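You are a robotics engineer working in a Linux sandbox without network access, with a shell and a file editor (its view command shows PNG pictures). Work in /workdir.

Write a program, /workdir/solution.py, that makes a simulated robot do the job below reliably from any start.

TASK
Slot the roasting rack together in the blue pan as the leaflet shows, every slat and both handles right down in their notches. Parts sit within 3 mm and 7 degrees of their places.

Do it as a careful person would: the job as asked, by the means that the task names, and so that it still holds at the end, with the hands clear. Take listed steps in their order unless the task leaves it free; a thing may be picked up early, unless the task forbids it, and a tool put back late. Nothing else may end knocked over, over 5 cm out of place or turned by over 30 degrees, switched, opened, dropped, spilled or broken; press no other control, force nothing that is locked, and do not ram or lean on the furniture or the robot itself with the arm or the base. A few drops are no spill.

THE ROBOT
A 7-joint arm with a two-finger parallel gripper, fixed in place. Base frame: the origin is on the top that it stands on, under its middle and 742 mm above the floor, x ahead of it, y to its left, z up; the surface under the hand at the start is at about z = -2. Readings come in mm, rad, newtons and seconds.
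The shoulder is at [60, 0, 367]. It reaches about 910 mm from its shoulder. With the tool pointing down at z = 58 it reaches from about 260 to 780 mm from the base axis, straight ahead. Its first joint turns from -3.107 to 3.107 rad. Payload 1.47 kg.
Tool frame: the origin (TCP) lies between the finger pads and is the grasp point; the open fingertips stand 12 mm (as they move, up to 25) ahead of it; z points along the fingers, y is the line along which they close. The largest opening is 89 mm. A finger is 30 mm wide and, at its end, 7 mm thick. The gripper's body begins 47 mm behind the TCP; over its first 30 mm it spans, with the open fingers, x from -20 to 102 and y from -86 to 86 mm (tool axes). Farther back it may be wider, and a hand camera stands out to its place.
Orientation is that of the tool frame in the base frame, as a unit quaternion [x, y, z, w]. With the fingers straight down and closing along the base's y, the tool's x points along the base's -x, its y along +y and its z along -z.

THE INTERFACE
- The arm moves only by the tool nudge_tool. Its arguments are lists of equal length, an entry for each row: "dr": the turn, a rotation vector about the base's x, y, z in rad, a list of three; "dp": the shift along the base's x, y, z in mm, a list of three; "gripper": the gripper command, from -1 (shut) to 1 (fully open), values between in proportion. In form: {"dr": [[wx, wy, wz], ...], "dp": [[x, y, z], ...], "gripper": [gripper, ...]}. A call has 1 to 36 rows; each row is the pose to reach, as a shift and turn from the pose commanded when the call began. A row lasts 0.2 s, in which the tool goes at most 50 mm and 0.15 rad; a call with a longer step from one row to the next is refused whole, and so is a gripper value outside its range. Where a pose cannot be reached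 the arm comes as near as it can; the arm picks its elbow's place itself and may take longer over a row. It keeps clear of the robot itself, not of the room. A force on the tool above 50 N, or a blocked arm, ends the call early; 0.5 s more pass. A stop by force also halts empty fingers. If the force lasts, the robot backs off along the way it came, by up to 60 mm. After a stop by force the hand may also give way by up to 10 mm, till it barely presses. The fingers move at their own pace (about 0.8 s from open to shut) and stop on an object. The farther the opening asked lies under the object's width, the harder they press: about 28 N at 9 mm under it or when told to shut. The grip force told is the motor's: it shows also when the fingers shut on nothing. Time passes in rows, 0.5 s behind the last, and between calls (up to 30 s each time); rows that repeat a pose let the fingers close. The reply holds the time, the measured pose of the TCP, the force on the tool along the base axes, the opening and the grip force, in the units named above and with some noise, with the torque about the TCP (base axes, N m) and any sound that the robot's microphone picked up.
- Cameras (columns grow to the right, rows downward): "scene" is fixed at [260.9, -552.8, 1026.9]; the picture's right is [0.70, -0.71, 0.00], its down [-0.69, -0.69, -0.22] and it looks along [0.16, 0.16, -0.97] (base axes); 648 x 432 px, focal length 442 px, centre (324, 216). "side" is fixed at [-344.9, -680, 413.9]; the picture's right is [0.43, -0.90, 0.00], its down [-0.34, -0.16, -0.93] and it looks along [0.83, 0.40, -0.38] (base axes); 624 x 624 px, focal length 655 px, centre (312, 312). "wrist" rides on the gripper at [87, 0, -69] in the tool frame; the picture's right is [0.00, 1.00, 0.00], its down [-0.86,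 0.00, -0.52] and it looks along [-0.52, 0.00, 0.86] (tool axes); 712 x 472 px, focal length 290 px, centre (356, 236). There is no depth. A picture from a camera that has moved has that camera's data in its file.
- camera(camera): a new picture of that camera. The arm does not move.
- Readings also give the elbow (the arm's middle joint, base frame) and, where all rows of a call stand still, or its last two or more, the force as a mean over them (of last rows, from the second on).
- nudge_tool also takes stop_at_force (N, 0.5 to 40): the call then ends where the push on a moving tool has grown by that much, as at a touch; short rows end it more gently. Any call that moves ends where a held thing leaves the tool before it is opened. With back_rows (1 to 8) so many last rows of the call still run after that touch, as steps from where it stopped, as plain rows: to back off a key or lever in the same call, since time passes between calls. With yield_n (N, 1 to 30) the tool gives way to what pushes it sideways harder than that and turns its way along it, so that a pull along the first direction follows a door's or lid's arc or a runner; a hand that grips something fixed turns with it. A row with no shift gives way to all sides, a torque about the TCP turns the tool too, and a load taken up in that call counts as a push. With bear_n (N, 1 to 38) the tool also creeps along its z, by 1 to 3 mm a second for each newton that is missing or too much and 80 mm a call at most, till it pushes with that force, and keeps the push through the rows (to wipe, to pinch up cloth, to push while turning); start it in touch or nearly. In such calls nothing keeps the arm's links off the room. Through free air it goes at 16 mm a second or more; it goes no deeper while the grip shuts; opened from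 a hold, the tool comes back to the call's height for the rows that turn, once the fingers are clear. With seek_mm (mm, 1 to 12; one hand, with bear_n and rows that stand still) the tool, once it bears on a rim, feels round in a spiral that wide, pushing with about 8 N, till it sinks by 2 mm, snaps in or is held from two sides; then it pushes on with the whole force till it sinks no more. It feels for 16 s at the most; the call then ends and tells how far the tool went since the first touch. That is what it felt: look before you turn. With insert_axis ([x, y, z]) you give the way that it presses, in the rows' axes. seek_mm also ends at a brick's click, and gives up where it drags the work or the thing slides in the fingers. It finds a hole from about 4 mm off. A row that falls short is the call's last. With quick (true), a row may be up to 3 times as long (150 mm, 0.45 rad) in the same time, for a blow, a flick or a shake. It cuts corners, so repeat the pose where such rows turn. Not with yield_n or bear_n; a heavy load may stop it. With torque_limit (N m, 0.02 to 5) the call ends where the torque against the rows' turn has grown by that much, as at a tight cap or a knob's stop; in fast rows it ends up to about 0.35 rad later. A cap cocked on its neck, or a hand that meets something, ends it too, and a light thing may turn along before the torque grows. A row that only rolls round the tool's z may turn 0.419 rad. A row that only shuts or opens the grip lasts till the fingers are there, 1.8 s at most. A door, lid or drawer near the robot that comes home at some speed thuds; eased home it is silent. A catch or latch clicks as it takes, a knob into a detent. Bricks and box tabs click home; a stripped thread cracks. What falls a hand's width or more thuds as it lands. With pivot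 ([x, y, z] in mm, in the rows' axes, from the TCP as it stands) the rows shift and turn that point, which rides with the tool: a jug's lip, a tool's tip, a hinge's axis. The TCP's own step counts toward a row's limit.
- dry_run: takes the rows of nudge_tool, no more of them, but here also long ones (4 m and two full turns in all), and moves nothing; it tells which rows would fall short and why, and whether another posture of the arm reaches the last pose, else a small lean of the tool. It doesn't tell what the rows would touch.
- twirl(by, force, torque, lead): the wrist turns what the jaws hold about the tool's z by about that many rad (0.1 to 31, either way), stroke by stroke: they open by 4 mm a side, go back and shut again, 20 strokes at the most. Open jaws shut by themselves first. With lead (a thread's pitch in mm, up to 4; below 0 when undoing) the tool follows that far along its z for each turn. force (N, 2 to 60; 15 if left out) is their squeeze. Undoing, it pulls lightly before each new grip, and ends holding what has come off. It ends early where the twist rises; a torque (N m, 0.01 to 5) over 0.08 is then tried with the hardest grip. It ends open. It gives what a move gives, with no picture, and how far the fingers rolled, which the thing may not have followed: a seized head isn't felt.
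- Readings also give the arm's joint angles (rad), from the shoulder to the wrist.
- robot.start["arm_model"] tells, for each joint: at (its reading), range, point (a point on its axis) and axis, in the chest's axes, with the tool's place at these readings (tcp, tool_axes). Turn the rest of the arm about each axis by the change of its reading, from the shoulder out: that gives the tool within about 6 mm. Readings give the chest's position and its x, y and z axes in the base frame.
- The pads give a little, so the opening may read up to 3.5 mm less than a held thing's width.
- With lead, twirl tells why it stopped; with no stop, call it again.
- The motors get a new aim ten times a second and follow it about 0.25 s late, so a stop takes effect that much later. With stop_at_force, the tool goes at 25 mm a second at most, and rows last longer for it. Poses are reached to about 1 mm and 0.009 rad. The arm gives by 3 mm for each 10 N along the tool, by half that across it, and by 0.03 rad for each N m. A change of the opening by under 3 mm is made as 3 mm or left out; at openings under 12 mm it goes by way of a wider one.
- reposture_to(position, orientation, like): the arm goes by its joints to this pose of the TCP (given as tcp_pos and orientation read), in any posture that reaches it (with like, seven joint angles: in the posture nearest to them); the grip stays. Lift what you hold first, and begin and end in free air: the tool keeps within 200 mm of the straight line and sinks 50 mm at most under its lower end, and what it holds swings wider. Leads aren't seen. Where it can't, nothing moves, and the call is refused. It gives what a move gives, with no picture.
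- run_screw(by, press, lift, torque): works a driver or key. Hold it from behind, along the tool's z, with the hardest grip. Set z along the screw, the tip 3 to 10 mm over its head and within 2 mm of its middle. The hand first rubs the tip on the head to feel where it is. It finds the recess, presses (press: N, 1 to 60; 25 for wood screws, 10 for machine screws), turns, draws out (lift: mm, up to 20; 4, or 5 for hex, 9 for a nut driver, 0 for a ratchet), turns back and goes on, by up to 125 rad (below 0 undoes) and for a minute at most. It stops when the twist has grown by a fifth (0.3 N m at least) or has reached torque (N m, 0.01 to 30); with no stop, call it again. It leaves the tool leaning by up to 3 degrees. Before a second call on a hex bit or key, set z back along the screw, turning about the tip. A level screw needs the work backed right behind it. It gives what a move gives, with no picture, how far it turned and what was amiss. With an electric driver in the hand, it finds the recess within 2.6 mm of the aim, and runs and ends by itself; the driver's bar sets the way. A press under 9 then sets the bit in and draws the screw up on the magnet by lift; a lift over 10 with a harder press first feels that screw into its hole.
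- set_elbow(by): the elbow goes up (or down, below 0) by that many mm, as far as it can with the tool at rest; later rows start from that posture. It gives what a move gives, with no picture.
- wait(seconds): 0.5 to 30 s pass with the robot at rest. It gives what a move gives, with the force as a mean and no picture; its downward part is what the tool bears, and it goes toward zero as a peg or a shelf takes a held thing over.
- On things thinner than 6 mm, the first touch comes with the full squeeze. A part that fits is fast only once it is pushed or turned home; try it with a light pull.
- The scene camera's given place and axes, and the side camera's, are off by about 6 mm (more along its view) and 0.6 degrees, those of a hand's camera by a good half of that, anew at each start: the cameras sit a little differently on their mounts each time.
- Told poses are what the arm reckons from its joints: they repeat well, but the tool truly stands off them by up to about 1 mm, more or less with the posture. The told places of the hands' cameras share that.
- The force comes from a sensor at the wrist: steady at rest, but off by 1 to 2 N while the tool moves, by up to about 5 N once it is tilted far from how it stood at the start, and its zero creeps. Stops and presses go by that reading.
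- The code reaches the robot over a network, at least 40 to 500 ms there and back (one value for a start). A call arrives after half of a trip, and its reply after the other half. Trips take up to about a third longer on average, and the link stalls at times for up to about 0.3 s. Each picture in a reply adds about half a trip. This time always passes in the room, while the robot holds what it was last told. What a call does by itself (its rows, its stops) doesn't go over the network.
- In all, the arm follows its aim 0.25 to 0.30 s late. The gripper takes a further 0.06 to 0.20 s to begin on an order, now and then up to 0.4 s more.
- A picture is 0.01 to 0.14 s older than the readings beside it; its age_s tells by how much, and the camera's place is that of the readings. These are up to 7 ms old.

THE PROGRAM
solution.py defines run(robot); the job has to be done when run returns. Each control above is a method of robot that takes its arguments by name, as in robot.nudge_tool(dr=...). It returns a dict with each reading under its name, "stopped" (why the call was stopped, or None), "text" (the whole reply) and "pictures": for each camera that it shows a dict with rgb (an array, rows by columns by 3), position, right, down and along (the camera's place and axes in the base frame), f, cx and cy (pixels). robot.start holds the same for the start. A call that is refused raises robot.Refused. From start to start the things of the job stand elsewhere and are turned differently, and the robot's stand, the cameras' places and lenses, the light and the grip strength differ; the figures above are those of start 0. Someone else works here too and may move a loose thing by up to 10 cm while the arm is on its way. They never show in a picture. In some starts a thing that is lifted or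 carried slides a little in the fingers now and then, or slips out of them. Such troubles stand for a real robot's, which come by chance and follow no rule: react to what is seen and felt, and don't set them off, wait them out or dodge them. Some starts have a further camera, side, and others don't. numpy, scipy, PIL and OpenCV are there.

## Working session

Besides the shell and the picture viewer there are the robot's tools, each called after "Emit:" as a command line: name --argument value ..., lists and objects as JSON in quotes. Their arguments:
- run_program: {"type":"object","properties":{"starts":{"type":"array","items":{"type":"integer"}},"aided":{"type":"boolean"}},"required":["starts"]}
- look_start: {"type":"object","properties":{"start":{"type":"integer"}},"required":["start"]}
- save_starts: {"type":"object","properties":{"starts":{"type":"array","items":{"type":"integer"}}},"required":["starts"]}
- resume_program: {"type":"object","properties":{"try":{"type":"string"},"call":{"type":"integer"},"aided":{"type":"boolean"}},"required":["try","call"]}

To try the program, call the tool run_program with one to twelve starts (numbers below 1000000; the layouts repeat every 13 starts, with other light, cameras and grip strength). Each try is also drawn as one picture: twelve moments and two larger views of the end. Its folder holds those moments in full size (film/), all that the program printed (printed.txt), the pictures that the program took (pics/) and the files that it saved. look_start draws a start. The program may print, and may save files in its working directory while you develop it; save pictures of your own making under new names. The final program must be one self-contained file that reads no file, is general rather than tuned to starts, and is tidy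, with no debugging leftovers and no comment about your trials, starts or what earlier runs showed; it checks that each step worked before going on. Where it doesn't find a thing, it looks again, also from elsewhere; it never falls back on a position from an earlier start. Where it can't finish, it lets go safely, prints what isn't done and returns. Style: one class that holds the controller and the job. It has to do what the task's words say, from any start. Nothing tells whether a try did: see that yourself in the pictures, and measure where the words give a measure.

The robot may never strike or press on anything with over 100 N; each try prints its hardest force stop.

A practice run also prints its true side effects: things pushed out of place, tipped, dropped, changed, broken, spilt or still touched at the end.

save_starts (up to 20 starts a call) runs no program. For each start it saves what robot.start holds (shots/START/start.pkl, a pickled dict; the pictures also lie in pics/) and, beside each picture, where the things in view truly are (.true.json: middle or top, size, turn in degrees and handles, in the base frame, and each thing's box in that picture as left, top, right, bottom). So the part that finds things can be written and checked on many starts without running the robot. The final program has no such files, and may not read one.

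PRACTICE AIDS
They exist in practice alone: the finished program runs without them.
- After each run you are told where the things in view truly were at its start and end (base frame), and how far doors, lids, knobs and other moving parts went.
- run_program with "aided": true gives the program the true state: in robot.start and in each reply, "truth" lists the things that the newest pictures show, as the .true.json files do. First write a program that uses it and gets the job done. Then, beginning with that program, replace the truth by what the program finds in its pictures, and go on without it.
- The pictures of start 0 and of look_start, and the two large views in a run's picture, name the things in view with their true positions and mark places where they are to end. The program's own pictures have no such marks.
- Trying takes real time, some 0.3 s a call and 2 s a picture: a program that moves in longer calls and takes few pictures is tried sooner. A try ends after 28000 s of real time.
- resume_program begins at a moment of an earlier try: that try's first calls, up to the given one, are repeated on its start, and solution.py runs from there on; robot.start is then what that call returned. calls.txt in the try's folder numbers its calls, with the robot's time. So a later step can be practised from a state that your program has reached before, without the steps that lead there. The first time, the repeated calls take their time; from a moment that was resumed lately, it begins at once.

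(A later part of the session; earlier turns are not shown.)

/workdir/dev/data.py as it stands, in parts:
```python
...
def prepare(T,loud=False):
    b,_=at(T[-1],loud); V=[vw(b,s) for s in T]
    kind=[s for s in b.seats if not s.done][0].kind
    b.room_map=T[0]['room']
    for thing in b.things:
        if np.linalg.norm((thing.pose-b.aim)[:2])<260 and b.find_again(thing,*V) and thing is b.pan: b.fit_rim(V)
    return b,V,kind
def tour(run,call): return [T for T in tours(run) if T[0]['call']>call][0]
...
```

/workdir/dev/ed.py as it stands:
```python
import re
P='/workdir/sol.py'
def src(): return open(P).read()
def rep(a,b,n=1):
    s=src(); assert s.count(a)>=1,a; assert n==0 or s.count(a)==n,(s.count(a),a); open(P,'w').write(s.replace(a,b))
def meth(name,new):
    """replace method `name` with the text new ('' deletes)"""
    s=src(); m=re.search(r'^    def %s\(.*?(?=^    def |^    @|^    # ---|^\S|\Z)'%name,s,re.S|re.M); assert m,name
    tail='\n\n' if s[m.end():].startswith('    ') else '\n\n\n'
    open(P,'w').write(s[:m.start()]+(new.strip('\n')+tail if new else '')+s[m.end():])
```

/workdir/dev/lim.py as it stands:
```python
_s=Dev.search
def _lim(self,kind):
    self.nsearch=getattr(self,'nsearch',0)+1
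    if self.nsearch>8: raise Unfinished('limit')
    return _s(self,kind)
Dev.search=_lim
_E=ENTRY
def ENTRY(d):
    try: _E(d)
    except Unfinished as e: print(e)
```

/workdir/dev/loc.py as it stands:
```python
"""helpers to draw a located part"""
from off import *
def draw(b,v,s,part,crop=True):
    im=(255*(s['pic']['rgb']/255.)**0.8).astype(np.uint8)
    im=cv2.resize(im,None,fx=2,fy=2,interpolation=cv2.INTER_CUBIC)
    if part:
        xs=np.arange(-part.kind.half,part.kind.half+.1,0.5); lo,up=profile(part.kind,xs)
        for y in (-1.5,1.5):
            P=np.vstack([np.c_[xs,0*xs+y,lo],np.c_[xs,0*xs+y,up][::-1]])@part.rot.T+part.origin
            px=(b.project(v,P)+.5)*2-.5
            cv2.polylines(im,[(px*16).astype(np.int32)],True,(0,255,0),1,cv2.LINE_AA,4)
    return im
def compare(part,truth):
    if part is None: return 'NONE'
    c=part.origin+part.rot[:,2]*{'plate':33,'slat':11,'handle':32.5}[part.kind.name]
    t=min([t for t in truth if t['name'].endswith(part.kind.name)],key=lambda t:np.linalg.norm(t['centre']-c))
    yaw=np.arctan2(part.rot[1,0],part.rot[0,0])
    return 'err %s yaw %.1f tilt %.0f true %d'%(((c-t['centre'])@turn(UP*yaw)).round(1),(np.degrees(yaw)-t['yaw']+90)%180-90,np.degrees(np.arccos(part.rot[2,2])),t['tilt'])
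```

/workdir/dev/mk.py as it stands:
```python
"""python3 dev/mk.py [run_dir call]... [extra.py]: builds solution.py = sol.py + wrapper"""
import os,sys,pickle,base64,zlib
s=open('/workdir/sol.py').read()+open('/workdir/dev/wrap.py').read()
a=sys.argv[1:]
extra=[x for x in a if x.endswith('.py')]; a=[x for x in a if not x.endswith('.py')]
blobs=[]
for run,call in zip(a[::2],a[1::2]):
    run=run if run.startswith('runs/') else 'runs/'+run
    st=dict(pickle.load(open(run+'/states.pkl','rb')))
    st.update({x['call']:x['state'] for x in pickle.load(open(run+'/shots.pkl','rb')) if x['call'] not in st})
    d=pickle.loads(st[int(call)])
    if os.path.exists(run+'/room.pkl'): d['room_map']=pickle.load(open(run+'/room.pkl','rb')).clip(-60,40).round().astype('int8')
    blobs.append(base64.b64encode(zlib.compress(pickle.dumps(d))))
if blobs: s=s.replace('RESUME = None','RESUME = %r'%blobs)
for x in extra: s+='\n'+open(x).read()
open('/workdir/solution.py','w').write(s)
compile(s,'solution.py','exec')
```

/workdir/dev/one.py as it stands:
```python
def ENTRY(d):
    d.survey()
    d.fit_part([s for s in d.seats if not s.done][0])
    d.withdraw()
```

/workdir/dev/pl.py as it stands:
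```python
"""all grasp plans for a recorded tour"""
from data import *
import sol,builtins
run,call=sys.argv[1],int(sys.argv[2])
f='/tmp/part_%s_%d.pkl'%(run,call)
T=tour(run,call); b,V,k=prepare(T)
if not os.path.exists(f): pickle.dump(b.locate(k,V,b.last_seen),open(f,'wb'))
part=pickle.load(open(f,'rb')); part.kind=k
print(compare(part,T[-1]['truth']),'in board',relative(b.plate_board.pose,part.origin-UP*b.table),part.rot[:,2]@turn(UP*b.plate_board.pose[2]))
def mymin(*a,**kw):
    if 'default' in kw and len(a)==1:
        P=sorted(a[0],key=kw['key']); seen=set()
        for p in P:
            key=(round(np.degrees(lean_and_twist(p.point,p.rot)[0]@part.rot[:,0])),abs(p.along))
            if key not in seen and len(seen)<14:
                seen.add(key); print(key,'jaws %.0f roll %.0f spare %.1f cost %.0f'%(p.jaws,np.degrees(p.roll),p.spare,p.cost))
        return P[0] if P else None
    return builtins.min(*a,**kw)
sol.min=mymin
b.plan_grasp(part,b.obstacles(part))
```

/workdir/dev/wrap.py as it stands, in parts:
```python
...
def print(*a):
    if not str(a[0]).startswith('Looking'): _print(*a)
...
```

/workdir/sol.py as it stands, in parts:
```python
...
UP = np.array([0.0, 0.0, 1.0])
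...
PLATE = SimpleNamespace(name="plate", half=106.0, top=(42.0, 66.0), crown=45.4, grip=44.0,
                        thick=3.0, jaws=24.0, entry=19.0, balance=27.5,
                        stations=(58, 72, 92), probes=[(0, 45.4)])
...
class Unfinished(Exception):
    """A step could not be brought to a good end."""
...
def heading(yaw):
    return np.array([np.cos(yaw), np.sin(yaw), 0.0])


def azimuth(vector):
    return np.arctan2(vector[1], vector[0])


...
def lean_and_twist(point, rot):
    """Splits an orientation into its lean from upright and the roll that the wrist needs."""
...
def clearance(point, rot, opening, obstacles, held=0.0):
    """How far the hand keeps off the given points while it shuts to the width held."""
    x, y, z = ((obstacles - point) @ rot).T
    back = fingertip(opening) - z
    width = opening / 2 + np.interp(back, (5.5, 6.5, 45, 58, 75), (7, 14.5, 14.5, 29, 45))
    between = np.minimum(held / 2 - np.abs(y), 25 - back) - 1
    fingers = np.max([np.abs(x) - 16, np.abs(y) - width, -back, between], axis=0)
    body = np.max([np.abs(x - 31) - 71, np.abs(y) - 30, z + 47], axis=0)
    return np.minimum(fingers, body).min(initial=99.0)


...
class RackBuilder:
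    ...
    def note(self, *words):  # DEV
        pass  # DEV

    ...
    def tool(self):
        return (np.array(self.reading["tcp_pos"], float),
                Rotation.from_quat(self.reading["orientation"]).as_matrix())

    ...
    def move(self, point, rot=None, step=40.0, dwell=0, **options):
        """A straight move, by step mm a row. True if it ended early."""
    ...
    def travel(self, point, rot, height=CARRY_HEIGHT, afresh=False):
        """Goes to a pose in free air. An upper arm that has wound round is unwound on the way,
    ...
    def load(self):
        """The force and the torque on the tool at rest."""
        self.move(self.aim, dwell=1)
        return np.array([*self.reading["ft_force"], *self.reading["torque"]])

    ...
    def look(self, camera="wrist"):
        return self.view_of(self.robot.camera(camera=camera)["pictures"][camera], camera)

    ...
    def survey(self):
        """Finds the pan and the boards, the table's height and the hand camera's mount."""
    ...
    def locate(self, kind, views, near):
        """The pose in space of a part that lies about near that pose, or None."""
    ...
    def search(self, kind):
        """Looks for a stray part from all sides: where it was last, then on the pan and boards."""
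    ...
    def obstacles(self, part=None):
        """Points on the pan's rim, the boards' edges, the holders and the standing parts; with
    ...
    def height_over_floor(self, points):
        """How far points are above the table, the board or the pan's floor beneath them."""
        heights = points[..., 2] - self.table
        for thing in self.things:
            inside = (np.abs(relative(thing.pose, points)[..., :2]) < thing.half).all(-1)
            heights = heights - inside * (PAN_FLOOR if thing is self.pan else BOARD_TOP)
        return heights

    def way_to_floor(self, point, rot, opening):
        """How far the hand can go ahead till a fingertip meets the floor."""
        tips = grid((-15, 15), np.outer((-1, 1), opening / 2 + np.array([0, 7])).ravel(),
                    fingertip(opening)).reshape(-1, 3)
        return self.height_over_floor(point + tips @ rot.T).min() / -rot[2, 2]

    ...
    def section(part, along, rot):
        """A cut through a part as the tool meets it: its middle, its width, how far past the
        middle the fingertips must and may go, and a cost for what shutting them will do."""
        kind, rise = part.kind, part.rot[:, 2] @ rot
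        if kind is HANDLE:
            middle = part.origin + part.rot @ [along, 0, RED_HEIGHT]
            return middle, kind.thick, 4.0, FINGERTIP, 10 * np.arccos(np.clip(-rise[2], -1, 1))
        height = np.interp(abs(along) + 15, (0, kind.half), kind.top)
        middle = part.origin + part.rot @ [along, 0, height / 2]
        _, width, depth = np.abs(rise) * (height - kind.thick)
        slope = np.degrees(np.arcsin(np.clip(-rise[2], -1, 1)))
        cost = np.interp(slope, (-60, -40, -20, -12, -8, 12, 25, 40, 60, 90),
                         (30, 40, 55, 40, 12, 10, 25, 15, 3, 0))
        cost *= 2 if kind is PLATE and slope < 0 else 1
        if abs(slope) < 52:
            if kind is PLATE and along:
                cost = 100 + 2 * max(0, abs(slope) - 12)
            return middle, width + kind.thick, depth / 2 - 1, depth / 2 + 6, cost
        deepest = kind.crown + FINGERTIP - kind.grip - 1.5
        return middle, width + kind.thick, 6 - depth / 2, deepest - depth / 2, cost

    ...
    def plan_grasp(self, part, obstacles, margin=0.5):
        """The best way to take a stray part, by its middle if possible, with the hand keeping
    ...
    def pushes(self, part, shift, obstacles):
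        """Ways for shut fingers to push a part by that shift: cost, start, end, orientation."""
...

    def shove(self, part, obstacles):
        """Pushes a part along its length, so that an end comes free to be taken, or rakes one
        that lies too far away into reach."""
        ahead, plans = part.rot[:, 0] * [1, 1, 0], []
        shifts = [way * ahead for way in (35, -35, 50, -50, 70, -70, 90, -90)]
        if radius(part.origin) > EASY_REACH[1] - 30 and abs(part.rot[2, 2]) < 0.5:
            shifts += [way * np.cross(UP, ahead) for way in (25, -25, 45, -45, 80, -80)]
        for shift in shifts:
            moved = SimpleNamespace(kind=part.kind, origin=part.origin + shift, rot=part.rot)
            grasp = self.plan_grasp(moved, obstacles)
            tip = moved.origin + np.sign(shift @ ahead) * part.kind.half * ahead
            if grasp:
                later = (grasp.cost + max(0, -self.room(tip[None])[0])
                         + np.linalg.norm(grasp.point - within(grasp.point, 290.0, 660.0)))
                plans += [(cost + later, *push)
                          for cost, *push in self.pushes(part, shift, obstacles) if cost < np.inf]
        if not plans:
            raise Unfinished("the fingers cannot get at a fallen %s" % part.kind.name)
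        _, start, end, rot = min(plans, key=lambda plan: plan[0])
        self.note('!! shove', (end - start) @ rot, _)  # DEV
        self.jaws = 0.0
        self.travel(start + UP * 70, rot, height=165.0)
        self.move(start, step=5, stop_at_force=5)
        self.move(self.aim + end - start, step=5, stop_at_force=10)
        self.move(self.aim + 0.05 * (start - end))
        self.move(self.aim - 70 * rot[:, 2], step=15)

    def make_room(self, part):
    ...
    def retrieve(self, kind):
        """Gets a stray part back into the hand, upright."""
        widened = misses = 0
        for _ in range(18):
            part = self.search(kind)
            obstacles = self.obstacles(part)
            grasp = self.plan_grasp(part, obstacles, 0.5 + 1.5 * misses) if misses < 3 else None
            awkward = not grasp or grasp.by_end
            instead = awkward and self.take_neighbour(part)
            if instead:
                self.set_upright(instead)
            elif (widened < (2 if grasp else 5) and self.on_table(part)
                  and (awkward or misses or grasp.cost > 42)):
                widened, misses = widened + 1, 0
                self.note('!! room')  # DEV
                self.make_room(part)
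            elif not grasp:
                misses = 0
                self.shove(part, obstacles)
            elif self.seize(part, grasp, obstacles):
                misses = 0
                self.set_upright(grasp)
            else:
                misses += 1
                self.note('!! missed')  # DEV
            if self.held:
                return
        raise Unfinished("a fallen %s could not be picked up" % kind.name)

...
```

```bash
cd /workdir && for a in "060_start143 121" "044_start99 108" "047_start117 98" "044_start95 120" "044_start95 143"; do echo "== $a"; python3 dev/pl.py $a 2>&1 | head -9; done; for a in "047_start111 138 146" "060_start146 235 243" "060_start145 325 333" "053_start121 87 95"; do echo "== $a"; dev/lg $a | grep -v elbow | cut -c1-110; done
```

```text
== 060_start143 121
err [ 0.5 -0.9  0.3] yaw 0.2 tilt 69 true 70 in board [-3.436 65.398 13.526] [ 0.002 -0.934  0.356]
(-5, np.float64(0.0)) jaws 52 roll -74 spare 2.0 cost 23
(0, np.float64(0.0)) jaws 51 roll -69 spare 3.0 cost 25
(36, np.float64(92.0)) jaws 46 roll -34 spare 15.4 cost 101
(36, np.float64(72.0)) jaws 43 roll -34 spare 3.0 cost 102
(-5, np.float64(92.0)) jaws 71 roll -74 spare 1.9 cost 193
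(0, np.float64(92.0)) jaws 70 roll -69 spare 2.9 cost 194
== 044_start99 108
err [-0.1 -0.1  1.3] yaw -0.9 tilt 68 true 70 in board [ 137.728 -301.816    5.092] [ 0.046 -0.929  0.367]
(0, np.float64(0.0)) jaws 50 roll -68 spare 2.6 cost 24
(36, np.float64(0.0)) jaws 34 roll -33 spare 6.2 cost 37
(-5, np.float64(0.0)) jaws 49 roll -73 spare 1.8 cost 38
(36, np.float64(58.0)) jaws 41 roll -33 spare 11.9 cost 91
(36, np.float64(72.0)) jaws 43 roll -33 spare 13.3 cost 95
(-14, np.float64(0.0)) jaws 51 roll -83 spare 0.1 cost 109
(0, np.float64(58.0)) jaws 63 roll -68 spare 2.5 cost 180
(0, np.float64(72.0)) jaws 66 roll -68 spare 2.4 cost 184
== 047_start117 98
err [ 1.  -0.3  0.4] yaw 0.8 tilt 70 true 71 in board [  83.407 -311.041    5.02 ] [-0.066 -0.936  0.346]
(0, np.float64(0.0)) jaws 51 roll -70 spare 2.4 cost 23
(36, np.float64(0.0)) jaws 35 roll -34 spare 4.9 cost 38
(-5, np.float64(0.0)) jaws 49 roll -74 spare 1.7 cost 43
(36, np.float64(58.0)) jaws 42 roll -34 spare 10.9 cost 92
(0, np.float64(58.0)) jaws 63 roll -70 spare 2.8 cost 177
(-5, np.float64(58.0)) jaws 62 roll -74 spare 2.0 cost 179
(-14, np.float64(58.0)) jaws 64 roll -84 spare 0.3 cost 247
(-14, np.float64(72.0)) jaws 67 roll -84 spare 0.4 cost 264
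== 044_start95 120
err [-0.1  0.4  0.6] yaw -0.2 tilt 70 true 70 in board [ 9.896 65.19  13.381] [-0.004 -0.937  0.35 ]
(0, np.float64(0.0)) jaws 51 roll -70 spare 2.9 cost 24
(-5, np.float64(0.0)) jaws 52 roll -74 spare 1.9 cost 27
(36, np.float64(72.0)) jaws 44 roll -34 spare 3.0 cost 101
(36, np.float64(92.0)) jaws 46 roll -34 spare 14.7 cost 101
(36, np.float64(58.0)) jaws 42 roll -34 spare 3.0 cost 106
== 044_start95 143
err [ 0.2 -0.6  0.8] yaw -0.1 tilt 69 true 69 in board [ 1.094 34.869 13.336] [0.001 0.934 0.358]
(0, np.float64(0.0)) jaws 51 roll 69 spare 2.9 cost 24
(-5, np.float64(0.0)) jaws 52 roll 74 spare 1.9 cost 28
(0, np.float64(92.0)) jaws 70 roll 69 spare 2.8 cost 191
(-5, np.float64(92.0)) jaws 69 roll 74 spare 2.0 cost 194
(-14, np.float64(92.0)) jaws 71 roll 83 spare 0.4 cost 253
== 047_start111 138 146
140 shut 45.4 [-0.30 0 -0.10]
141 STOP stopped in row 4: the held thing left the tool; the commanded pose is now the measured one
141 !! slipped plate
141 --- SEARCH plate
== 060_start146 235 243
237 shut 45.3 [0.50 0.10 0.20]
241 place [414.9 -398.2 17.9] 21
242 STOP stopped in row 5: the held thing left the tool; the commanded pose is now the measured one
242 TRUE SHIFT [-3.98 23.6 139.3 90] 11.1
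242 !! slipped plate
242 --- SEARCH plate
== 060_start145 325 333
327 shut 45.6 [1.20 -0.40 -0.30]
331 place [337.1 96.4 25.7] 8.72
332 STOP stopped in row 5: the held thing left the tool; the commanded pose is now the measured one
332 TRUE SHIFT [1.06 4.99 69 90] 33.2
332 !! slipped plate
332 --- SEARCH plate
== 053_start121 87 95
89 shut 45.2 [-0.20 0.10 -0.70]
91 STOP stopped in row 11: the held thing left the tool; the commanded pose is now the measured one
91 TRUE SHIFT [-0.73 -10.3 85.4 90] 0
91 !! slipped plate
91 --- SEARCH plate
```

```bash
cd /workdir && cat > dev/p.py <<'E'
from ed import *
rep('''                cost = 100 + 2 * max(0, abs(slope) - 12)
''','''                cost = 100 + 2 * max(0, abs(slope) - 12)
            elif kind is PLATE and 13 < abs(slope) < 35:
                cost = np.inf
''')
rep('''    def shove(self, part, obstacles):
''','''    def push(self, plans, limit=np.inf):
        """Carries out the cheapest of some ways to push. False if none costs less than limit."""
        cost, start, end, rot = min(plans, key=lambda plan: plan[0], default=[np.inf] * 4)
        if cost >= limit:
            return False
        self.note('!! shove', (end - start) @ rot, cost)  # DEV
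        self.jaws = 0.0
        self.travel(start + UP * 70, rot, height=165.0)
        self.move(start, step=5, stop_at_force=5)
        self.move(self.aim + end - start, step=5, stop_at_force=10)
        self.move(self.aim + 0.05 * (start - end))
        self.move(self.aim - 70 * rot[:, 2], step=15)
        return True

    def flatten(self, part, obstacles):
        """Pushes the foot of a plate that leans low on a block, till it tips level on top of it.
        False if the part doesn't lie like that, or the fingers don't get there."""
        slope = np.arcsin(np.clip(part.rot[2, 2], -1, 1))
        if part.kind is not PLATE or not 0.2 < slope < 0.65:
            return False
        way = max(8.0, self.plate_board.block_height / np.tan(slope) - 0.7 * PLATE.balance)
        return self.push(self.pushes(part, way * heading(azimuth(part.rot[:, 2])), obstacles), 90)

    def shove(self, part, obstacles):
''')
rep('''                plans += [(cost + later, *push)
                          for cost, *push in self.pushes(part, shift, obstacles) if cost < np.inf]
        if not plans:
            raise Unfinished("the fingers cannot get at a fallen %s" % part.kind.name)
        _, start, end, rot = min(plans, key=lambda plan: plan[0])
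        self.note('!! shove', (end - start) @ rot, _)  # DEV
        self.jaws = 0.0
        self.travel(start + UP * 70, rot, height=165.0)
        self.move(start, step=5, stop_at_force=5)
        self.move(self.aim + end - start, step=5, stop_at_force=10)
        self.move(self.aim + 0.05 * (start - end))
        self.move(self.aim - 70 * rot[:, 2], step=15)
''','''                plans += [(cost + later, *way) for cost, *way in self.pushes(part, shift, obstacles)]
        if not self.push(plans):
            raise Unfinished("the fingers cannot get at a fallen %s" % part.kind.name)
''')
rep('''        widened = misses = 0
''','''        widened = flattened = misses = 0
''')
rep('''            elif not grasp:
                misses = 0
''','''            elif awkward and flattened < 3 and self.flatten(part, obstacles):
                flattened, misses = flattened + 1, 0
            elif not grasp:
                misses = 0
''')
E
cd dev && python3 p.py; cd ..; cat > dev/q.py <<'E'
from data import *
import sol,builtins,time
for run,call in zip(sys.argv[1::2],sys.argv[2::2]):
    call=int(call)
    f='/tmp/part_%s_%d.pkl'%(run,call)
    T=tour(run,call); b,V,k=prepare(T)
    if not os.path.exists(f): pickle.dump(b.locate(k,V,b.last_seen),open(f,'wb'))
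    part=pickle.load(open(f,'rb')); part.kind=k
    ob=b.obstacles(part); g=b.plan_grasp(part,ob)
    P=min(b.pushes(part,14*heading(azimuth(part.rot[:,2])),ob),key=lambda p:p[0])
    print(run,call,g and (round(g.cost),g.along), P[0],P[1],np.degrees(lean_and_twist(P[1],P[3])[0]),b.way_to_floor(P[1],P[3],0),b.height_over_floor(part.origin))
E
python3 dev/q.py 060_start143 121 044_start99 108 044_start95 120 044_start95 143; dev/lg 044_start95 | grep -m3 SEARCH; awk 'length>100 && !/# DEV/' sol.py
```

```text
060_start143 121 (101, np.float64(92.0)) 38.84323616475233 [ 702.813 -300.756   30.985] [-0.101  0.005  0.   ] 1.0000188140725095 1.5259976918948883
044_start99 108 (37, np.float64(0.0)) 39.676335577852385 [448.539 252.214  27.097] [-0.015 -0.145  0.   ] 1.000041547265083 1.092449719625975
044_start95 120 (101, np.float64(72.0)) 51.22451920162182 [ 681.909 -347.33    31.85 ] [  0.068 -11.459   0.   ] 1.2788669601313205 1.3806694118298388
044_start95 143 (191, np.float64(-92.0)) 39.127366344842756 [ 624.889 -339.474   30.67 ] [-0.042 -0.001  0.   ] 1.0000033036049503 1.3364326342472523
85 --- SEARCH plate
123 --- SEARCH plate
145 --- SEARCH plate
                plans += [(cost + later, *way) for cost, *way in self.pushes(part, shift, obstacles)]
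```

```bash
cd /workdir && cat > dev/p.py <<'E'
from ed import *
rep('''                plans += [(cost + later, *way) for cost, *way in self.pushes(part, shift, obstacles)]
''','''                plans += [(cost + later, *push)
                          for cost, *push in self.pushes(part, shift, obstacles)]
''')
E
cd dev && python3 p.py; cd ..; python3 dev/mk.py 060_start143 121 044_start95 145 dev/one.py dev/lim.py
```

```text
(no output)
```

Emit:
resume_program --try "060_start143" --call 121 --aided true

```text
start 143: the program ran to its end; ended at 576 s after 122 calls; force stops 0; side effects: none; picture: runs/061_start143/film.png
truly, at the start (base frame, mm): blue roasting pan middle [456.0, -351.0, 12.0], turned -10.0 degrees; notched plate middle [771.0, -346.0, 39.0], turned 87.0 degrees; notched plate middle [821.0, -348.0, 39.0], turned 87.0 degrees; red lifting handle middle [672.0, -341.0, 38.0], turned 87.0 degrees; steel slat middle [43.0, -311.0, 17.0], turned 93.0 degrees; steel slat middle [74.0, -309.0, 17.0], turned 93.0 degrees; steel slat middle [105.0, -307.0, 17.0], turned 93.0 degrees; steel slat middle [136.0, -306.0, 17.0], turned 93.0 degrees; steel slat middle [167.0, -304.0, 17.0], turned 93.0 degrees; steel slat middle [198.0, -303.0, 17.0], turned 93.0 degrees; steel slat middle [229.0, -301.0, 17.0], turned 93.0 degrees; red lifting handle middle [722.0, -343.0, 38.0], turned 87.0 degrees; slat board middle [136.0, -306.0, 4.0], turned 3.0 degrees
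truly, at the end (base frame, mm): blue roasting pan middle [326.0, -363.0, 12.0], turned -9.0 degrees; notched plate middle [419.0, -378.0, 31.0], turned 81.0 degrees; notched plate middle [232.0, -348.0, 31.0], turned 81.0 degrees; red lifting handle middle [547.0, -295.0, 38.0], turned 87.0 degrees; steel slat middle [-60.0, -304.0, 17.0], turned 94.0 degrees; steel slat middle [-29.0, -302.0, 17.0], turned 94.0 degrees; steel slat middle [2.0, -300.0, 17.0], turned 93.0 degrees; steel slat middle [32.0, -297.0, 17.0], turned 93.0 degrees; steel slat middle [64.0, -297.0, 17.0], turned 94.0 degrees; steel slat middle [95.0, -295.0, 17.0], turned 94.0 degrees; steel slat middle [125.0, -293.0, 17.0], turned 94.0 degrees; red lifting handle middle [597.0, -299.0, 38.0], turned 87.0 degrees; plate board middle [622.0, -300.0, 6.0], turned -3.0 degrees; rack leaflet middle [490.0, -50.0, 126.0], turned -1.0 degrees; slat board middle [32.0, -298.0, 4.0], turned 4.0 degrees
calls 122 clock 575.7 cpu 126 | shove [-0.04 21.11 -0.00] 38.62; shove [-0.02 20.50 -0.00] 39.38; shove [-0.01 20.42 -0.00] 39.83; aside
```

Emit:
resume_program --try "044_start95" --call 145 --aided true

```text
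start 95: the program ran to its end; ended at 809 s after 172 calls; force stops 0; side effects: none; picture: runs/062_start95/film.png
truly, at the start (base frame, mm): blue roasting pan middle [431.0, -364.0, 11.0], turned 168.0 degrees; notched plate middle [760.0, -383.0, 38.0], turned 92.0 degrees; notched plate middle [810.0, -382.0, 38.0], turned 92.0 degrees; red lifting handle middle [660.0, -386.0, 38.0], turned 92.0 degrees; steel slat middle [20.0, -368.0, 16.0], turned 90.0 degrees; steel slat middle [51.0, -368.0, 16.0], turned 90.0 degrees; steel slat middle [82.0, -368.0, 16.0], turned 90.0 degrees; steel slat middle [113.0, -368.0, 16.0], turned 90.0 degrees; steel slat middle [144.0, -368.0, 16.0], turned 90.0 degrees; steel slat middle [175.0, -367.0, 16.0], turned 90.0 degrees; steel slat middle [206.0, -367.0, 16.0], turned 90.0 degrees; red lifting handle middle [710.0, -384.0, 38.0], turned 92.0 degrees; slat board middle [113.0, -368.0, 3.0], turned 0.0 degrees
truly, at the end (base frame, mm): blue roasting pan middle [301.0, -392.0, 11.0], turned 168.0 degrees; notched plate middle [394.0, -412.0, 30.0], turned -102.0 degrees; notched plate middle [208.0, -373.0, 30.0], turned 78.0 degrees; red lifting handle middle [532.0, -338.0, 38.0], turned 91.0 degrees; steel slat middle [-129.0, -392.0, 16.0], turned 90.0 degrees; steel slat middle [-98.0, -392.0, 16.0], turned 90.0 degrees; steel slat middle [-67.0, -392.0, 16.0], turned 90.0 degrees; steel slat middle [-36.0, -395.0, 16.0], turned 90.0 degrees; steel slat middle [-5.0, -392.0, 16.0], turned 90.0 degrees; steel slat middle [26.0, -391.0, 16.0], turned 90.0 degrees; steel slat middle [57.0, -391.0, 16.0], turned 90.0 degrees; red lifting handle middle [581.0, -340.0, 38.0], turned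 91.0 degrees; plate board middle [606.0, -339.0, 5.0], turned 1.0 degrees; rack leaflet middle [467.0, -90.0, 126.0], turned -1.0 degrees
calls 172 clock 809.0 cpu 153 | short [674.80 -338.60 146.90] [676.75 -340.37 158.70] [-0.64 1.08 0.28 0.92 -0.26 1.17 -2.10]; shove [-0.02 -22.12 -0.00] 38.50; shove [-0.02 -20.68 -0.00] 38.78; shove [-0.02 -18.79 -0.00] 41.26; aside; tug 57.20 [0.80 -0.40 -2.10] [0.00 0.00 0.00]
```

```bash
cd /workdir && for r in 061_start143 062_start95; do dev/lg $r | grep -E "!!|seize|shut|TRUE part|STOP|PART" | cut -c1-120; python3 dev/tk.py $r 10 48 | cut -c1-200; done; cat dev/tk.py
```

```text
1 === PART 1 plate
12 TRUE part err [0.48 -0.86 0.46] yaw 0.11 tilt 69 70 z 25.4
12 !! shove [-0.04 21.1 0] 38.6
29 TRUE part err [0.67 -0.26 0.47] yaw 0.16 tilt 68.6 69 z 25.4
29 !! shove [-0.02 20.5 0] 39.3
46 TRUE part err [0.70 -0.40 0.34] yaw 0.16 tilt 68.6 69 z 25.3
46 !! shove [-0.01 20.4 0] 39.8
62 TRUE part err [0.37 -0.54 0.55] yaw 0.16 tilt 68.3 69 z 25.5
62 seize [636 -389.4 41.9] [-1.83 -35.4 0] 45.1 92 -32.8 16.1 100
70 shut 3.20 [3.30 2.10 11.8]
76 !! aside
94 TRUE part err [-0.16 -0.22 0.98] yaw 0.25 tilt 10.7 11 z 56.9
94 seize [352 -413.6 62.4] [-10.5 1.63 0] 12.5 0 0.38 17.9 1.57
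101 shut 2.90 [-0.40 0.70 1.10]
114 !! wiggle 3 2.76 2.76
15 [ 682. -300.   33.] 0.0 [2. 0. 4.] notchpla [ 650. -298.   23.] 87/62
1 === PART 1 plate
2 !! short [674.8 -338.6 146.9] [676.7 -340.3 158.7] [-0.64 1.08 0.28 0.92 -0.26 1.17 -2.10]
12 TRUE part err [-0.41 -1.09 0.57] yaw -0.13 tilt 69.6 70 z 24.8
12 !! shove [-0.02 -22.1 0] 38.5
26 TRUE part err [-0.41 -1.12 0.17] yaw -0.11 tilt 68.8 69 z 25.4
26 !! shove [-0.02 -20.6 0] 38.7
40 TRUE part err [0.07 -0.71 0.34] yaw -0.11 tilt 67.5 68 z 25.6
40 !! shove [-0.02 -18.7 0] 41.2
55 TRUE part err [0.27 -0.77 0.44] yaw -0.11 tilt 67.4 68 z 25.7
55 seize [671.3 -246.7 24.1] [-0.13 0 0] 69.2 -92 67.4 2.44 193.9
61 STOP stopped in row 2: the held thing left the tool; the commanded pose is now the measured one
62 STOP stopped in row 2: the held thing left the tool; the commanded pose is now the measured one
63 STOP stopped in row 2: the held thing left the tool; the commanded pose is now the measured one
64 STOP stopped in row 1: the held thing left the tool; the commanded pose is now the measured one
66 shut 2.90 [-4.50 -1.30 2.90]
72 !! aside
89 TRUE part err [-0.77 0.95 0.84] yaw -0.04 tilt 82.3 82 z 37.1
89 seize [372.7 -242.1 53.7] [10.4 -9.76 0] 66 -58 -82.1 7 160.7
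96 shut 57.2 [0.50 -1 -0.70]
102 !! tug 57.2 [0.80 -0.40 -2.10] [0 0 0]
113 TRUE part err [-0.24 0.88 -0.04] yaw -0.73 tilt 88.8 90 z 5.26
113 seize [302.9 -392.3 19.5] [-0.26 0.06 0] 53.3 0 -88.8 1.55 33.4
120 shut 45.5 [0.30 -0.50 -0.50]
162 !! wiggle 3 6.10 5.80
"""things other than the held one that moved > 6 mm between calls"""
import pickle,sys,numpy as np
np.set_printoptions(suppress=True,precision=0)
T=pickle.load(open('runs/%s/truths.pkl'%sys.argv[1],'rb')); lo,hi=map(int,sys.argv[2:4]); seen={}
for c,p,o,op,f,tq,tr in T:
    out=[]
    for t in tr:
        if 'centre' not in t: continue
        L=seen.setdefault(t['name'],[]); x=np.array(t['centre'])
        if not L or min(np.linalg.norm(x-y) for y in L)>6:
            L.append(x); out.append('%s %s %s/%s'%(t['name'].split()[-2][:5]+t['name'].split()[-1][:3],x,round(t.get('yaw',0)),t.get('tilt')))
    if out and lo<=c<=hi: print(c,np.array(p),op,np.array(f),'; '.join(out))
```

```bash
cd /workdir && cat > dev/tp.py <<'E'
"""per call: tool and the nearest plate, and the plate board"""
import pickle,sys,numpy as np
np.set_printoptions(suppress=True,precision=1)
T=pickle.load(open('runs/%s/truths.pkl'%sys.argv[1],'rb')); lo,hi=map(int,sys.argv[2:4])
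for c,p,o,op,f,tq,tr in T:
    if lo<=c<=hi:
        P=[t for t in tr if t['name'].endswith('plate')]; B=[t for t in tr if t['name'].endswith('plate board')]
        t=min(P,key=lambda t:np.linalg.norm(np.array(t['centre'])-p)) if P else None
        print(c,np.array(p),op,np.array(f),t and (np.array(t['centre']),t['tilt']),B and np.array(B[0]['centre']))
E
python3 dev/tp.py 061_start143 12 19; python3 dev/tp.py 061_start143 30 35; python3 dev/tp.py 062_start95 12 18
```

```text
13 [ 703.6 -300.5  101.5] 0.0 [-0.2  0.7  0.7] (array([ 658., -298.,   19.]), 70) [ 623. -300.    6.]
14 [ 702.5 -300.7   30.9] 0.0 [0.1 0.5 0.9] (array([ 658., -298.,   19.]), 70) [ 623. -300.    6.]
15 [ 682.4 -300.1   33.1] 0.0 [1.9 0.5 3.9] (array([ 650., -298.,   23.]), 62) [ 623. -300.    6.]
16 [ 682.5 -300.1   33.1] 0.0 [-0.4  1.3  4.1] (array([ 650., -298.,   23.]), 62) [ 623. -300.    6.]
17 [ 682.5 -299.4  100.1] 0.0 [0.3 0.4 0.7] (array([ 657., -298.,   19.]), 69) [ 623. -300.    6.]
18 [ 666.2 -299.3  158.4] 88.9 [-0.1  0.6  0.5] (array([ 657., -298.,   19.]), 69) [ 623. -300.    6.]
19 [ 666.5 -299.1  158.8] 88.9 [0.  0.5 0.8] (array([ 657., -298.,   19.]), 69) [ 623. -300.    6.]
30 [ 702.2 -301.3  100.7] 0.0 [0.2 0.7 0.9] (array([ 657., -298.,   19.]), 69) [ 623. -300.    6.]
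31 [ 701.7 -301.4   30.9] 0.0 [0.1 0.4 0.7] (array([ 657., -298.,   19.]), 69) [ 623. -300.    6.]
32 [ 683.5 -300.    33.7] 0.0 [2.8 0.2 3.4] (array([ 651., -298.,   22.]), 64) [ 623. -300.    6.]
33 [ 683.6 -300.    33.7] 0.0 [0.7 1.1 3.6] (array([ 651., -298.,   22.]), 64) [ 623. -300.    6.]
34 [ 682.6 -299.7  101.3] 0.0 [0.  0.6 0.6] (array([ 657., -298.,   19.]), 69) [ 623. -300.    6.]
35 [ 666.2 -299.8  159.2] 88.9 [0.1 0.5 0.7] (array([ 657., -298.,   19.]), 69) [ 623. -300.    6.]
13 [ 624.3 -339.2  101.4] 0.0 [ 0.1 -0.5  0. ] (array([ 669., -338.,   18.]), 70) [ 604. -339.    5.]
14 [ 625.1 -339.5   35.6] 0.0 [ 0.4 -0.4  0.8] (array([ 669., -338.,   18.]), 70) [ 604. -339.    5.]
15 [ 645.8 -339.5   36.9] 0.0 [-2.8 -0.8  2.5] (array([ 670., -338.,   19.]), 69) [ 604. -339.    5.]
16 [ 645.7 -339.2   37. ] 0.0 [-0.6 -1.9  2. ] (array([ 670., -338.,   19.]), 69) [ 604. -339.    5.]
17 [ 645.1 -338.9  105.6] 0.0 [ 0.1 -0.3 -0.5] (array([ 670., -338.,   19.]), 69) [ 604. -339.    5.]
18 [ 660.5 -338.8  159.1] 88.9 [ 0.1 -0.7 -0.3] (array([ 670., -338.,   19.]), 69) [ 604. -339.    5.]
```

```bash
cd /workdir && python3 dev/tp.py 062_start95 27 30; python3 dev/tp.py 062_start95 41 44; grep -E "^ *(13|14|15|28|42) " runs/062_start95/log.txt | cut -c1-250; grep -E "^ *(14|15|32) " runs/061_start143/log.txt | cut -c1-250; sed -n 10,60p dev/wrap.py
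```

```text
27 [ 624.9 -338.8  100.5] 0.0 [ 0.1 -0.8  0. ] (array([ 670., -338.,   19.]), 69) [ 604. -339.    5.]
28 [ 626.5 -337.3  100.6] 0.0 [0.8 0.1 0. ] (array([ 670., -338.,   19.]), 69) [ 604. -339.    5.]
29 [ 626.6 -339.2   35.3] 0.0 [ 0.2 -0.7  0.1] (array([ 670., -338.,   19.]), 69) [ 604. -339.    5.]
30 [ 645.9 -339.5   36.1] 0.0 [-1.5 -1.1  1.9] (array([ 672., -339.,   19.]), 68) [ 604. -339.    5.]
41 [ 627.8 -340.3  101.4] 0.0 [ 0.3 -0.5 -0.4] (array([ 672., -339.,   19.]), 68) [ 604. -339.    5.]
42 [ 627.9 -339.7   34.9] 0.0 [ 0.3 -0.5  0.1] (array([ 672., -339.,   19.]), 68) [ 604. -339.    5.]
43 [ 646.  -339.2   36.1] 0.0 [-0.9  0.   1.5] (array([ 672., -339.,   19.]), 68) [ 604. -339.    5.]
44 [ 646.  -339.1   36.1] 0.0 [-0.7 -0.4  1.9] (array([ 672., -339.,   19.]), 68) [ 604. -339.    5.]
ENTRY = None


class Dev(RackBuilder):
    def __init__(self, robot):
        self.log, self.shots, self.states, self.calls = [], [], [], 0
        outer = self
        self.truths = []

        class Spy:
            start, Refused = robot.start, robot.Refused

            def __getattr__(self, name):
                def call(**k):
                    outer.calls += 1
                    r = getattr(robot, name)(**k)
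                    outer.last_reply = r
                    outer.watch(r, name)
                    return r
                return call
        spy = Spy()
        if 'wrist' not in spy.start['pictures']:
            spy.start = {**spy.start, **spy.camera(camera='wrist')}
        super().__init__(spy)
        self.t0 = time.process_time()

    def note(self, *words):
        def f(w):
            if isinstance(w, (float, np.floating)):
                return '%.2f' % w
            if isinstance(w, (list, tuple)):
                return '[' + ' '.join(f(x) for x in w) + ']'
            if isinstance(w, np.ndarray):
                return f(w.tolist())
            return str(w)
        self.log.append('%4d %6.1f ' % (self.calls, self.reading.get('clock', 0)) + ' '.join(f(w) for w in words))
        with open('log.txt', 'a') as o:
            o.write(self.log[-1] + '\n')

    def watch(self, r, name):
        if 'out of reach' in r.get('text', '') and name != 'set_elbow':
            self.note('!! SHORT', r['tcp_pos'], r['text'].split('out of reach')[1][36:130].split('\n')[0])
        if r.get('stopped') and 'as asked' not in r['stopped']:
            self.note('STOP', r['stopped'][:110])
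        T = r.get('truth')
        if not T or 'tcp_pos' not in r:
            return
        self.truths.append((self.calls, r['tcp_pos'], r['orientation'], r['opening'], r['ft_force'], r['torque'], T))
        if not getattr(self, 'held', None):
            self.rel = None
        else:
```

```bash
cd /workdir && cat > dev/t1.py <<'E'
def ENTRY(d):
    d.survey()
    d.aim, d.aim_rot = d.tool()
    part = d.search(PLATE)
    _f = d.follow
    def f(path, **o):
        r = _f(path, **o)
        print(np.round(path[-1][0], 1), len(path), d.reading['tcp_pos'], d.reading['ft_force'], d.reading['torque'], d.reading['stopped'])
        if o and path[-1][0][2] < 40 and not hasattr(d, 'once'):
            d.once = 1
            d.look(); d.look('scene')
            _f([(d.aim - UP * 1.5, d.aim_rot)] * 3); print('  deeper', d.reading['tcp_pos'], d.reading['ft_force'], d.reading['torque'])
            _f([(d.aim + UP * 1.5, d.aim_rot)] * 3)
        return r
    d.follow = f
    print(d.table, d.plate_board.pose)
    d.flatten(part, d.obstacles(part))
E
python3 dev/mk.py 060_start143 121 044_start95 145 dev/t1.py
```

```text
(no output)
```

Emit:
resume_program --try "044_start95" --call 145 --aided true

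```text
start 95: the program ran to its end; ended at 382 s after 22 calls; force stops 0; side effects: none; picture: runs/063_start95/film.png
truly, at the start (base frame, mm): blue roasting pan middle [431.0, -364.0, 11.0], turned 168.0 degrees; notched plate middle [760.0, -383.0, 38.0], turned 92.0 degrees; notched plate middle [810.0, -382.0, 38.0], turned 92.0 degrees; red lifting handle middle [660.0, -386.0, 38.0], turned 92.0 degrees; steel slat middle [20.0, -368.0, 16.0], turned 90.0 degrees; steel slat middle [51.0, -368.0, 16.0], turned 90.0 degrees; steel slat middle [82.0, -368.0, 16.0], turned 90.0 degrees; steel slat middle [113.0, -368.0, 16.0], turned 90.0 degrees; steel slat middle [144.0, -368.0, 16.0], turned 90.0 degrees; steel slat middle [175.0, -367.0, 16.0], turned 90.0 degrees; steel slat middle [206.0, -367.0, 16.0], turned 90.0 degrees; red lifting handle middle [710.0, -384.0, 38.0], turned 92.0 degrees; slat board middle [113.0, -368.0, 3.0], turned 0.0 degrees
truly, at the end (base frame, mm): blue roasting pan middle [301.0, -393.0, 11.0], turned 168.0 degrees; notched plate middle [670.0, -339.0, 18.0], turned -89.0 degrees; notched plate middle [208.0, -373.0, 30.0], turned 78.0 degrees; red lifting handle middle [529.0, -339.0, 38.0], turned 91.0 degrees; steel slat middle [-129.0, -392.0, 16.0], turned 90.0 degrees; steel slat middle [-98.0, -392.0, 16.0], turned 90.0 degrees; steel slat middle [-67.0, -392.0, 16.0], turned 90.0 degrees; steel slat middle [-36.0, -395.0, 16.0], turned 90.0 degrees; steel slat middle [-5.0, -392.0, 16.0], turned 90.0 degrees; steel slat middle [26.0, -391.0, 16.0], turned 90.0 degrees; steel slat middle [57.0, -391.0, 16.0], turned 90.0 degrees; red lifting handle middle [577.0, -340.0, 38.0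], turned 91.0 degrees; plate board middle [604.0, -339.0, 5.0], turned 1.0 degrees; rack leaflet middle [466.0, -95.0, 126.0], turned 0.0 degrees; blue napkin middle [1030.0, -372.0, 13.0], its own corners [[925.0, -332.0, -6.0], [1040.0, -282.0, -5.0], [1107.0, -463.0, -5.0], [1039.0, -388.0, 37.0]], 24% lying open
-6.29999828994927 [ 604.95 -338.77    4.73]
[ 624.2 -339.2  100.7] 11 [624.2, -339.2, 101.1] [0.1, -0.5, -0.2] [0.09, 0.01, 0.0] None
[ 624.2 -339.2   30.7] 15 [625.3, -339.8, 35.9] [0.2, -0.5, 0.2] [0.06, 0.02, 0.0] stopped in row 15: the force on the tool changed by as much as was asked; the commanded pose now lies on the row's line, as far along as the tool got
  deeper [624.0, -339.3, 35.6] [0.1, -0.9, 2.6] [0.08, 0.1, 0.02]
[ 645.9 -338.8   35.9] 5 [645.3, -338.8, 36.7] [-0.8, -1.2, 1.3] [0.07, 0.03, 0.0] None
[ 644.8 -338.8   35.9] 1 [645.3, -338.8, 36.7] [-1.0, -0.5, 2.3] [0.08, 0.02, 0.02] None
[ 644.8 -338.6  105.9] 5 [644.5, -338.7, 105.6] [0.3, -0.6, -0.4] [0.09, 0.04, 0.0] None
calls 22 clock 382.4 cpu 27 | short [674.50 -338.30 147.40] [676.75 -340.37 158.70] [-0.64 1.08 0.28 0.92 -0.26 1.17 -2.10]; shove [-0.03 -21.73 -0.00] 38.98
```

```bash
cd /workdir && cat > dev/p.py <<'E'
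from ed import *
rep('''    width = opening / 2 + np.interp(back, (5.5, 6.5, 45, 58, 75), (7, 14.5, 14.5, 29, 45))
''','''    width = (np.maximum(opening / 2, np.interp(back, (45, 58), (0, 9)))
             + np.interp(back, (5.5, 6.5, 45, 58, 75), (7, 14.5, 14.5, 29, 45)))
''')
rep('''max(8.0, self.plate_board.block_height / np.tan(slope) - 0.7 * PLATE.balance)''','''max(14.0, self.plate_board.block_height / np.tan(slope) - 0.4 * PLATE.balance)''')
E
cd dev && python3 p.py; cd ..; python3 dev/q.py 060_start143 121 044_start95 120 044_start95 143; sed -i 's/^    d.survey()$/    d.survey(); d.aim, d.aim_rot = d.tool()/' dev/one.py; python3 dev/mk.py 060_start143 121 044_start95 145 dev/one.py dev/lim.py
```

```text
060_start143 121 (101, np.float64(92.0)) 38.84323616475233 [ 702.813 -300.756   30.985] [-0.101  0.005  0.   ] 1.0000188140725095 1.5259976918948883
044_start95 120 (101, np.float64(72.0)) 51.22451920162182 [ 681.909 -347.33    31.85 ] [  0.068 -11.459   0.   ] 1.2788669601313205 1.3806694118298388
044_start95 143 (191, np.float64(-92.0)) 39.127366344842756 [ 624.889 -339.474   30.67 ] [-0.042 -0.001  0.   ] 1.0000033036049503 1.3364326342472523
```

Emit:
resume_program --try "060_start143" --call 121 --aided true

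```text
start 143: the program ran to its end; ended at 429 s after 83 calls; force stops 0; side effects: none; picture: runs/064_start143/film.png
truly, at the start (base frame, mm): blue roasting pan middle [456.0, -351.0, 12.0], turned -10.0 degrees; notched plate middle [771.0, -346.0, 39.0], turned 87.0 degrees; notched plate middle [821.0, -348.0, 39.0], turned 87.0 degrees; red lifting handle middle [672.0, -341.0, 38.0], turned 87.0 degrees; steel slat middle [43.0, -311.0, 17.0], turned 93.0 degrees; steel slat middle [74.0, -309.0, 17.0], turned 93.0 degrees; steel slat middle [105.0, -307.0, 17.0], turned 93.0 degrees; steel slat middle [136.0, -306.0, 17.0], turned 93.0 degrees; steel slat middle [167.0, -304.0, 17.0], turned 93.0 degrees; steel slat middle [198.0, -303.0, 17.0], turned 93.0 degrees; steel slat middle [229.0, -301.0, 17.0], turned 93.0 degrees; red lifting handle middle [722.0, -343.0, 38.0], turned 87.0 degrees; slat board middle [136.0, -306.0, 4.0], turned 3.0 degrees
truly, at the end (base frame, mm): blue roasting pan middle [326.0, -363.0, 12.0], turned -9.0 degrees; notched plate middle [419.0, -378.0, 31.0], turned 81.0 degrees; notched plate middle [232.0, -348.0, 31.0], turned 81.0 degrees; red lifting handle middle [548.0, -295.0, 38.0], turned 87.0 degrees; steel slat middle [-60.0, -304.0, 17.0], turned 94.0 degrees; steel slat middle [-29.0, -302.0, 17.0], turned 94.0 degrees; steel slat middle [2.0, -300.0, 17.0], turned 93.0 degrees; steel slat middle [32.0, -297.0, 17.0], turned 93.0 degrees; steel slat middle [64.0, -297.0, 17.0], turned 94.0 degrees; steel slat middle [95.0, -295.0, 17.0], turned 94.0 degrees; steel slat middle [125.0, -293.0, 17.0], turned 94.0 degrees; red lifting handle middle [596.0, -299.0, 38.0],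 turned 87.0 degrees; plate board middle [623.0, -300.0, 6.0], turned -3.0 degrees; rack leaflet middle [490.0, -50.0, 126.0], turned -1.0 degrees; slat board middle [32.0, -298.0, 4.0], turned 4.0 degrees
calls 83 clock 429.3 cpu 51 | shove [-0.03 29.32 -0.00] 39.12
```

Emit:
resume_program --try "044_start95" --call 145 --aided true

```text
start 95: the program ran to its end; ended at 789 s after 162 calls; force stops 1, the hardest at 50 N; side effects: none; picture: runs/065_start95/film.png
truly, at the start (base frame, mm): blue roasting pan middle [431.0, -364.0, 11.0], turned 168.0 degrees; notched plate middle [760.0, -383.0, 38.0], turned 92.0 degrees; notched plate middle [810.0, -382.0, 38.0], turned 92.0 degrees; red lifting handle middle [660.0, -386.0, 38.0], turned 92.0 degrees; steel slat middle [20.0, -368.0, 16.0], turned 90.0 degrees; steel slat middle [51.0, -368.0, 16.0], turned 90.0 degrees; steel slat middle [82.0, -368.0, 16.0], turned 90.0 degrees; steel slat middle [113.0, -368.0, 16.0], turned 90.0 degrees; steel slat middle [144.0, -368.0, 16.0], turned 90.0 degrees; steel slat middle [175.0, -367.0, 16.0], turned 90.0 degrees; steel slat middle [206.0, -367.0, 16.0], turned 90.0 degrees; red lifting handle middle [710.0, -384.0, 38.0], turned 92.0 degrees; slat board middle [113.0, -368.0, 3.0], turned 0.0 degrees
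truly, at the end (base frame, mm): blue roasting pan middle [301.0, -393.0, 11.0], turned 168.0 degrees; notched plate middle [394.0, -413.0, 30.0], turned 78.0 degrees; notched plate middle [208.0, -373.0, 30.0], turned 78.0 degrees; red lifting handle middle [533.0, -338.0, 38.0], turned 91.0 degrees; steel slat middle [-129.0, -392.0, 16.0], turned 90.0 degrees; steel slat middle [-98.0, -392.0, 16.0], turned 90.0 degrees; steel slat middle [-67.0, -392.0, 16.0], turned 90.0 degrees; steel slat middle [-36.0, -395.0, 16.0], turned 90.0 degrees; steel slat middle [-5.0, -392.0, 16.0], turned 90.0 degrees; steel slat middle [26.0, -391.0, 16.0], turned 90.0 degrees; steel slat middle [57.0, -391.0, 16.0], turned 90.0 degrees; red lifting handle middle [581.0, -340.0, 38.0], turned 91.0 degrees; plate board middle [606.0, -339.0, 5.0], turned 1.0 degrees; rack leaflet middle [466.0, -95.0, 126.0], turned 0.0 degrees
calls 162 clock 789.0 cpu 153 | short [674.50 -338.30 147.40] [676.75 -340.37 158.70] [-0.64 1.08 0.28 0.92 -0.26 1.17 -2.10]; shove [-0.02 -30.03 -0.00] 38.71; shove [-0.01 -28.92 -0.00] 38.85; shove [-0.03 -29.18 -0.00] 38.98; aside; tug 57.20 [0.70 -0.90 -3.10] [0.00 0.00 0.00]
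```

```bash
cd /workdir && for r in 064_start143 065_start95; do dev/lg $r | grep -E "!!|seize|shut|TRUE part|TRUE seat|STOP|PART" | cut -c1-120; python3 dev/tp.py $r 14 18; done
```

```text
1 === PART 1 plate
12 TRUE part err [0.55 -0.82 0.28] yaw 0.20 tilt 69 70 z 25.2
12 !! shove [-0.03 29.3 0] 39.1
29 TRUE part err [1.24 -0.58 0.83] yaw 0.20 tilt 89.6 90 z 25.8
29 seize [656.6 -298.6 35.3] [-0.06 0 0] 53.4 0 -89.6 7 13.4
37 shut 45.4 [-0.10 0.60 0.60]
82 TRUE seat [0 0.27 0] 0 pan [1.03 -0.32]
14 [ 703.  -301.2   30.5] 0.0 [-0.3  0.8  0.5] (array([ 658., -298.,   19.]), 70) [ 623. -300.    6.]
15 [ 676.5 -299.6   34.4] 0.0 [4.7 0.1 4.5] (array([ 647., -297.,   25.]), 56) [ 623. -300.    6.]
16 [ 676.6 -299.6   34.4] 0.0 [2.4 0.9 4.4] (array([ 647., -297.,   25.]), 56) [ 623. -300.    6.]
17 [ 674.5 -299.4  100.3] 0.0 [-0.4  0.6  0.4] (array([ 647., -297.,   19.]), 90) [ 623. -300.    6.]
18 [ 666.6 -299.2  158.9] 88.9 [-0.1  1.   0.2] (array([ 647., -297.,   19.]), 90) [ 623. -300.    6.]
1 === PART 1 plate
2 !! short [674.5 -338.3 147.4] [676.7 -340.3 158.7] [-0.64 1.08 0.28 0.92 -0.26 1.17 -2.10]
12 TRUE part err [-0.62 -1.03 0.66] yaw -0.11 tilt 69.4 70 z 24.9
12 !! shove [-0.02 -30 0] 38.7
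27 TRUE part err [0.47 -0.95 1.14] yaw -0.13 tilt 68.7 69 z 25.4
27 !! shove [-0.01 -28.9 0] 38.8
40 TRUE part err [-0.58 -1.10 0.99] yaw -0.12 tilt 68.9 69 z 25.2
40 !! shove [-0.03 -29.1 0] 38.9
42 STOP stopped in row 14: the force on the tool passed its limit at 50 N (the readings are from after the stop); the 
53 TRUE part err [-0.04 -0.28 -0.04] yaw -0.07 tilt 68.7 69 z 25.2
53 seize [669.7 -249 23.9] [-0.01 0 0] 69.7 -92 68.7 2.84 191.1
59 STOP stopped in row 2: the held thing left the tool; the commanded pose is now the measured one
60 STOP stopped in row 1: the held thing left the tool; the commanded pose is now the measured one
60 shut 2.90 [-4.10 -1 2.50]
66 !! aside
83 TRUE part err [-1.41 -0.11 0.65] yaw -0.05 tilt 95.7 96 z 35.9
83 seize [483.9 -427 51.3] [-7.36 -8.45 0] 66.2 58 -95.8 7 157.5
90 shut 57.2 [0.40 -0.80 -0.80]
97 !! tug 57.2 [0.70 -0.90 -3.10] [0 0 0]
110 TRUE part err [0.57 0.42 0.01] yaw -0.22 tilt 89.2 90 z 5.31
110 seize [302.3 -392.8 19.4] [-0.04 0.01 0] 53.3 0 -89.2 1.89 19.6
117 shut 45.2 [0.40 -0.90 -0.70]
161 TRUE seat [0.59 0.75 -0.70] 1 pan [-0.58 -1.01]
14 [ 624.8 -339.4   35.5] 0.0 [ 0.1 -0.4  0.4] (array([ 669., -338.,   18.]), 70) [ 604. -339.    5.]
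15 [ 652.6 -340.2   38. ] 0.0 [-4.4 -0.4  4.3] (array([ 676., -339.,   21.]), 64) [ 604. -339.    5.]
16 [ 652.6 -340.2   38. ] 0.0 [-2.5 -0.5  3.4] (array([ 676., -339.,   21.]), 64) [ 604. -339.    5.]
17 [ 652.3 -338.   104.9] 0.0 [-0.3 -0.3 -0.7] (array([ 670., -340.,   18.]), 69) [ 604. -339.    5.]
18 [ 660.7 -338.6  158.8] 88.9 [ 0.1 -0.6  0. ] (array([ 670., -340.,   18.]), 69) [ 604. -339.    5.]
```

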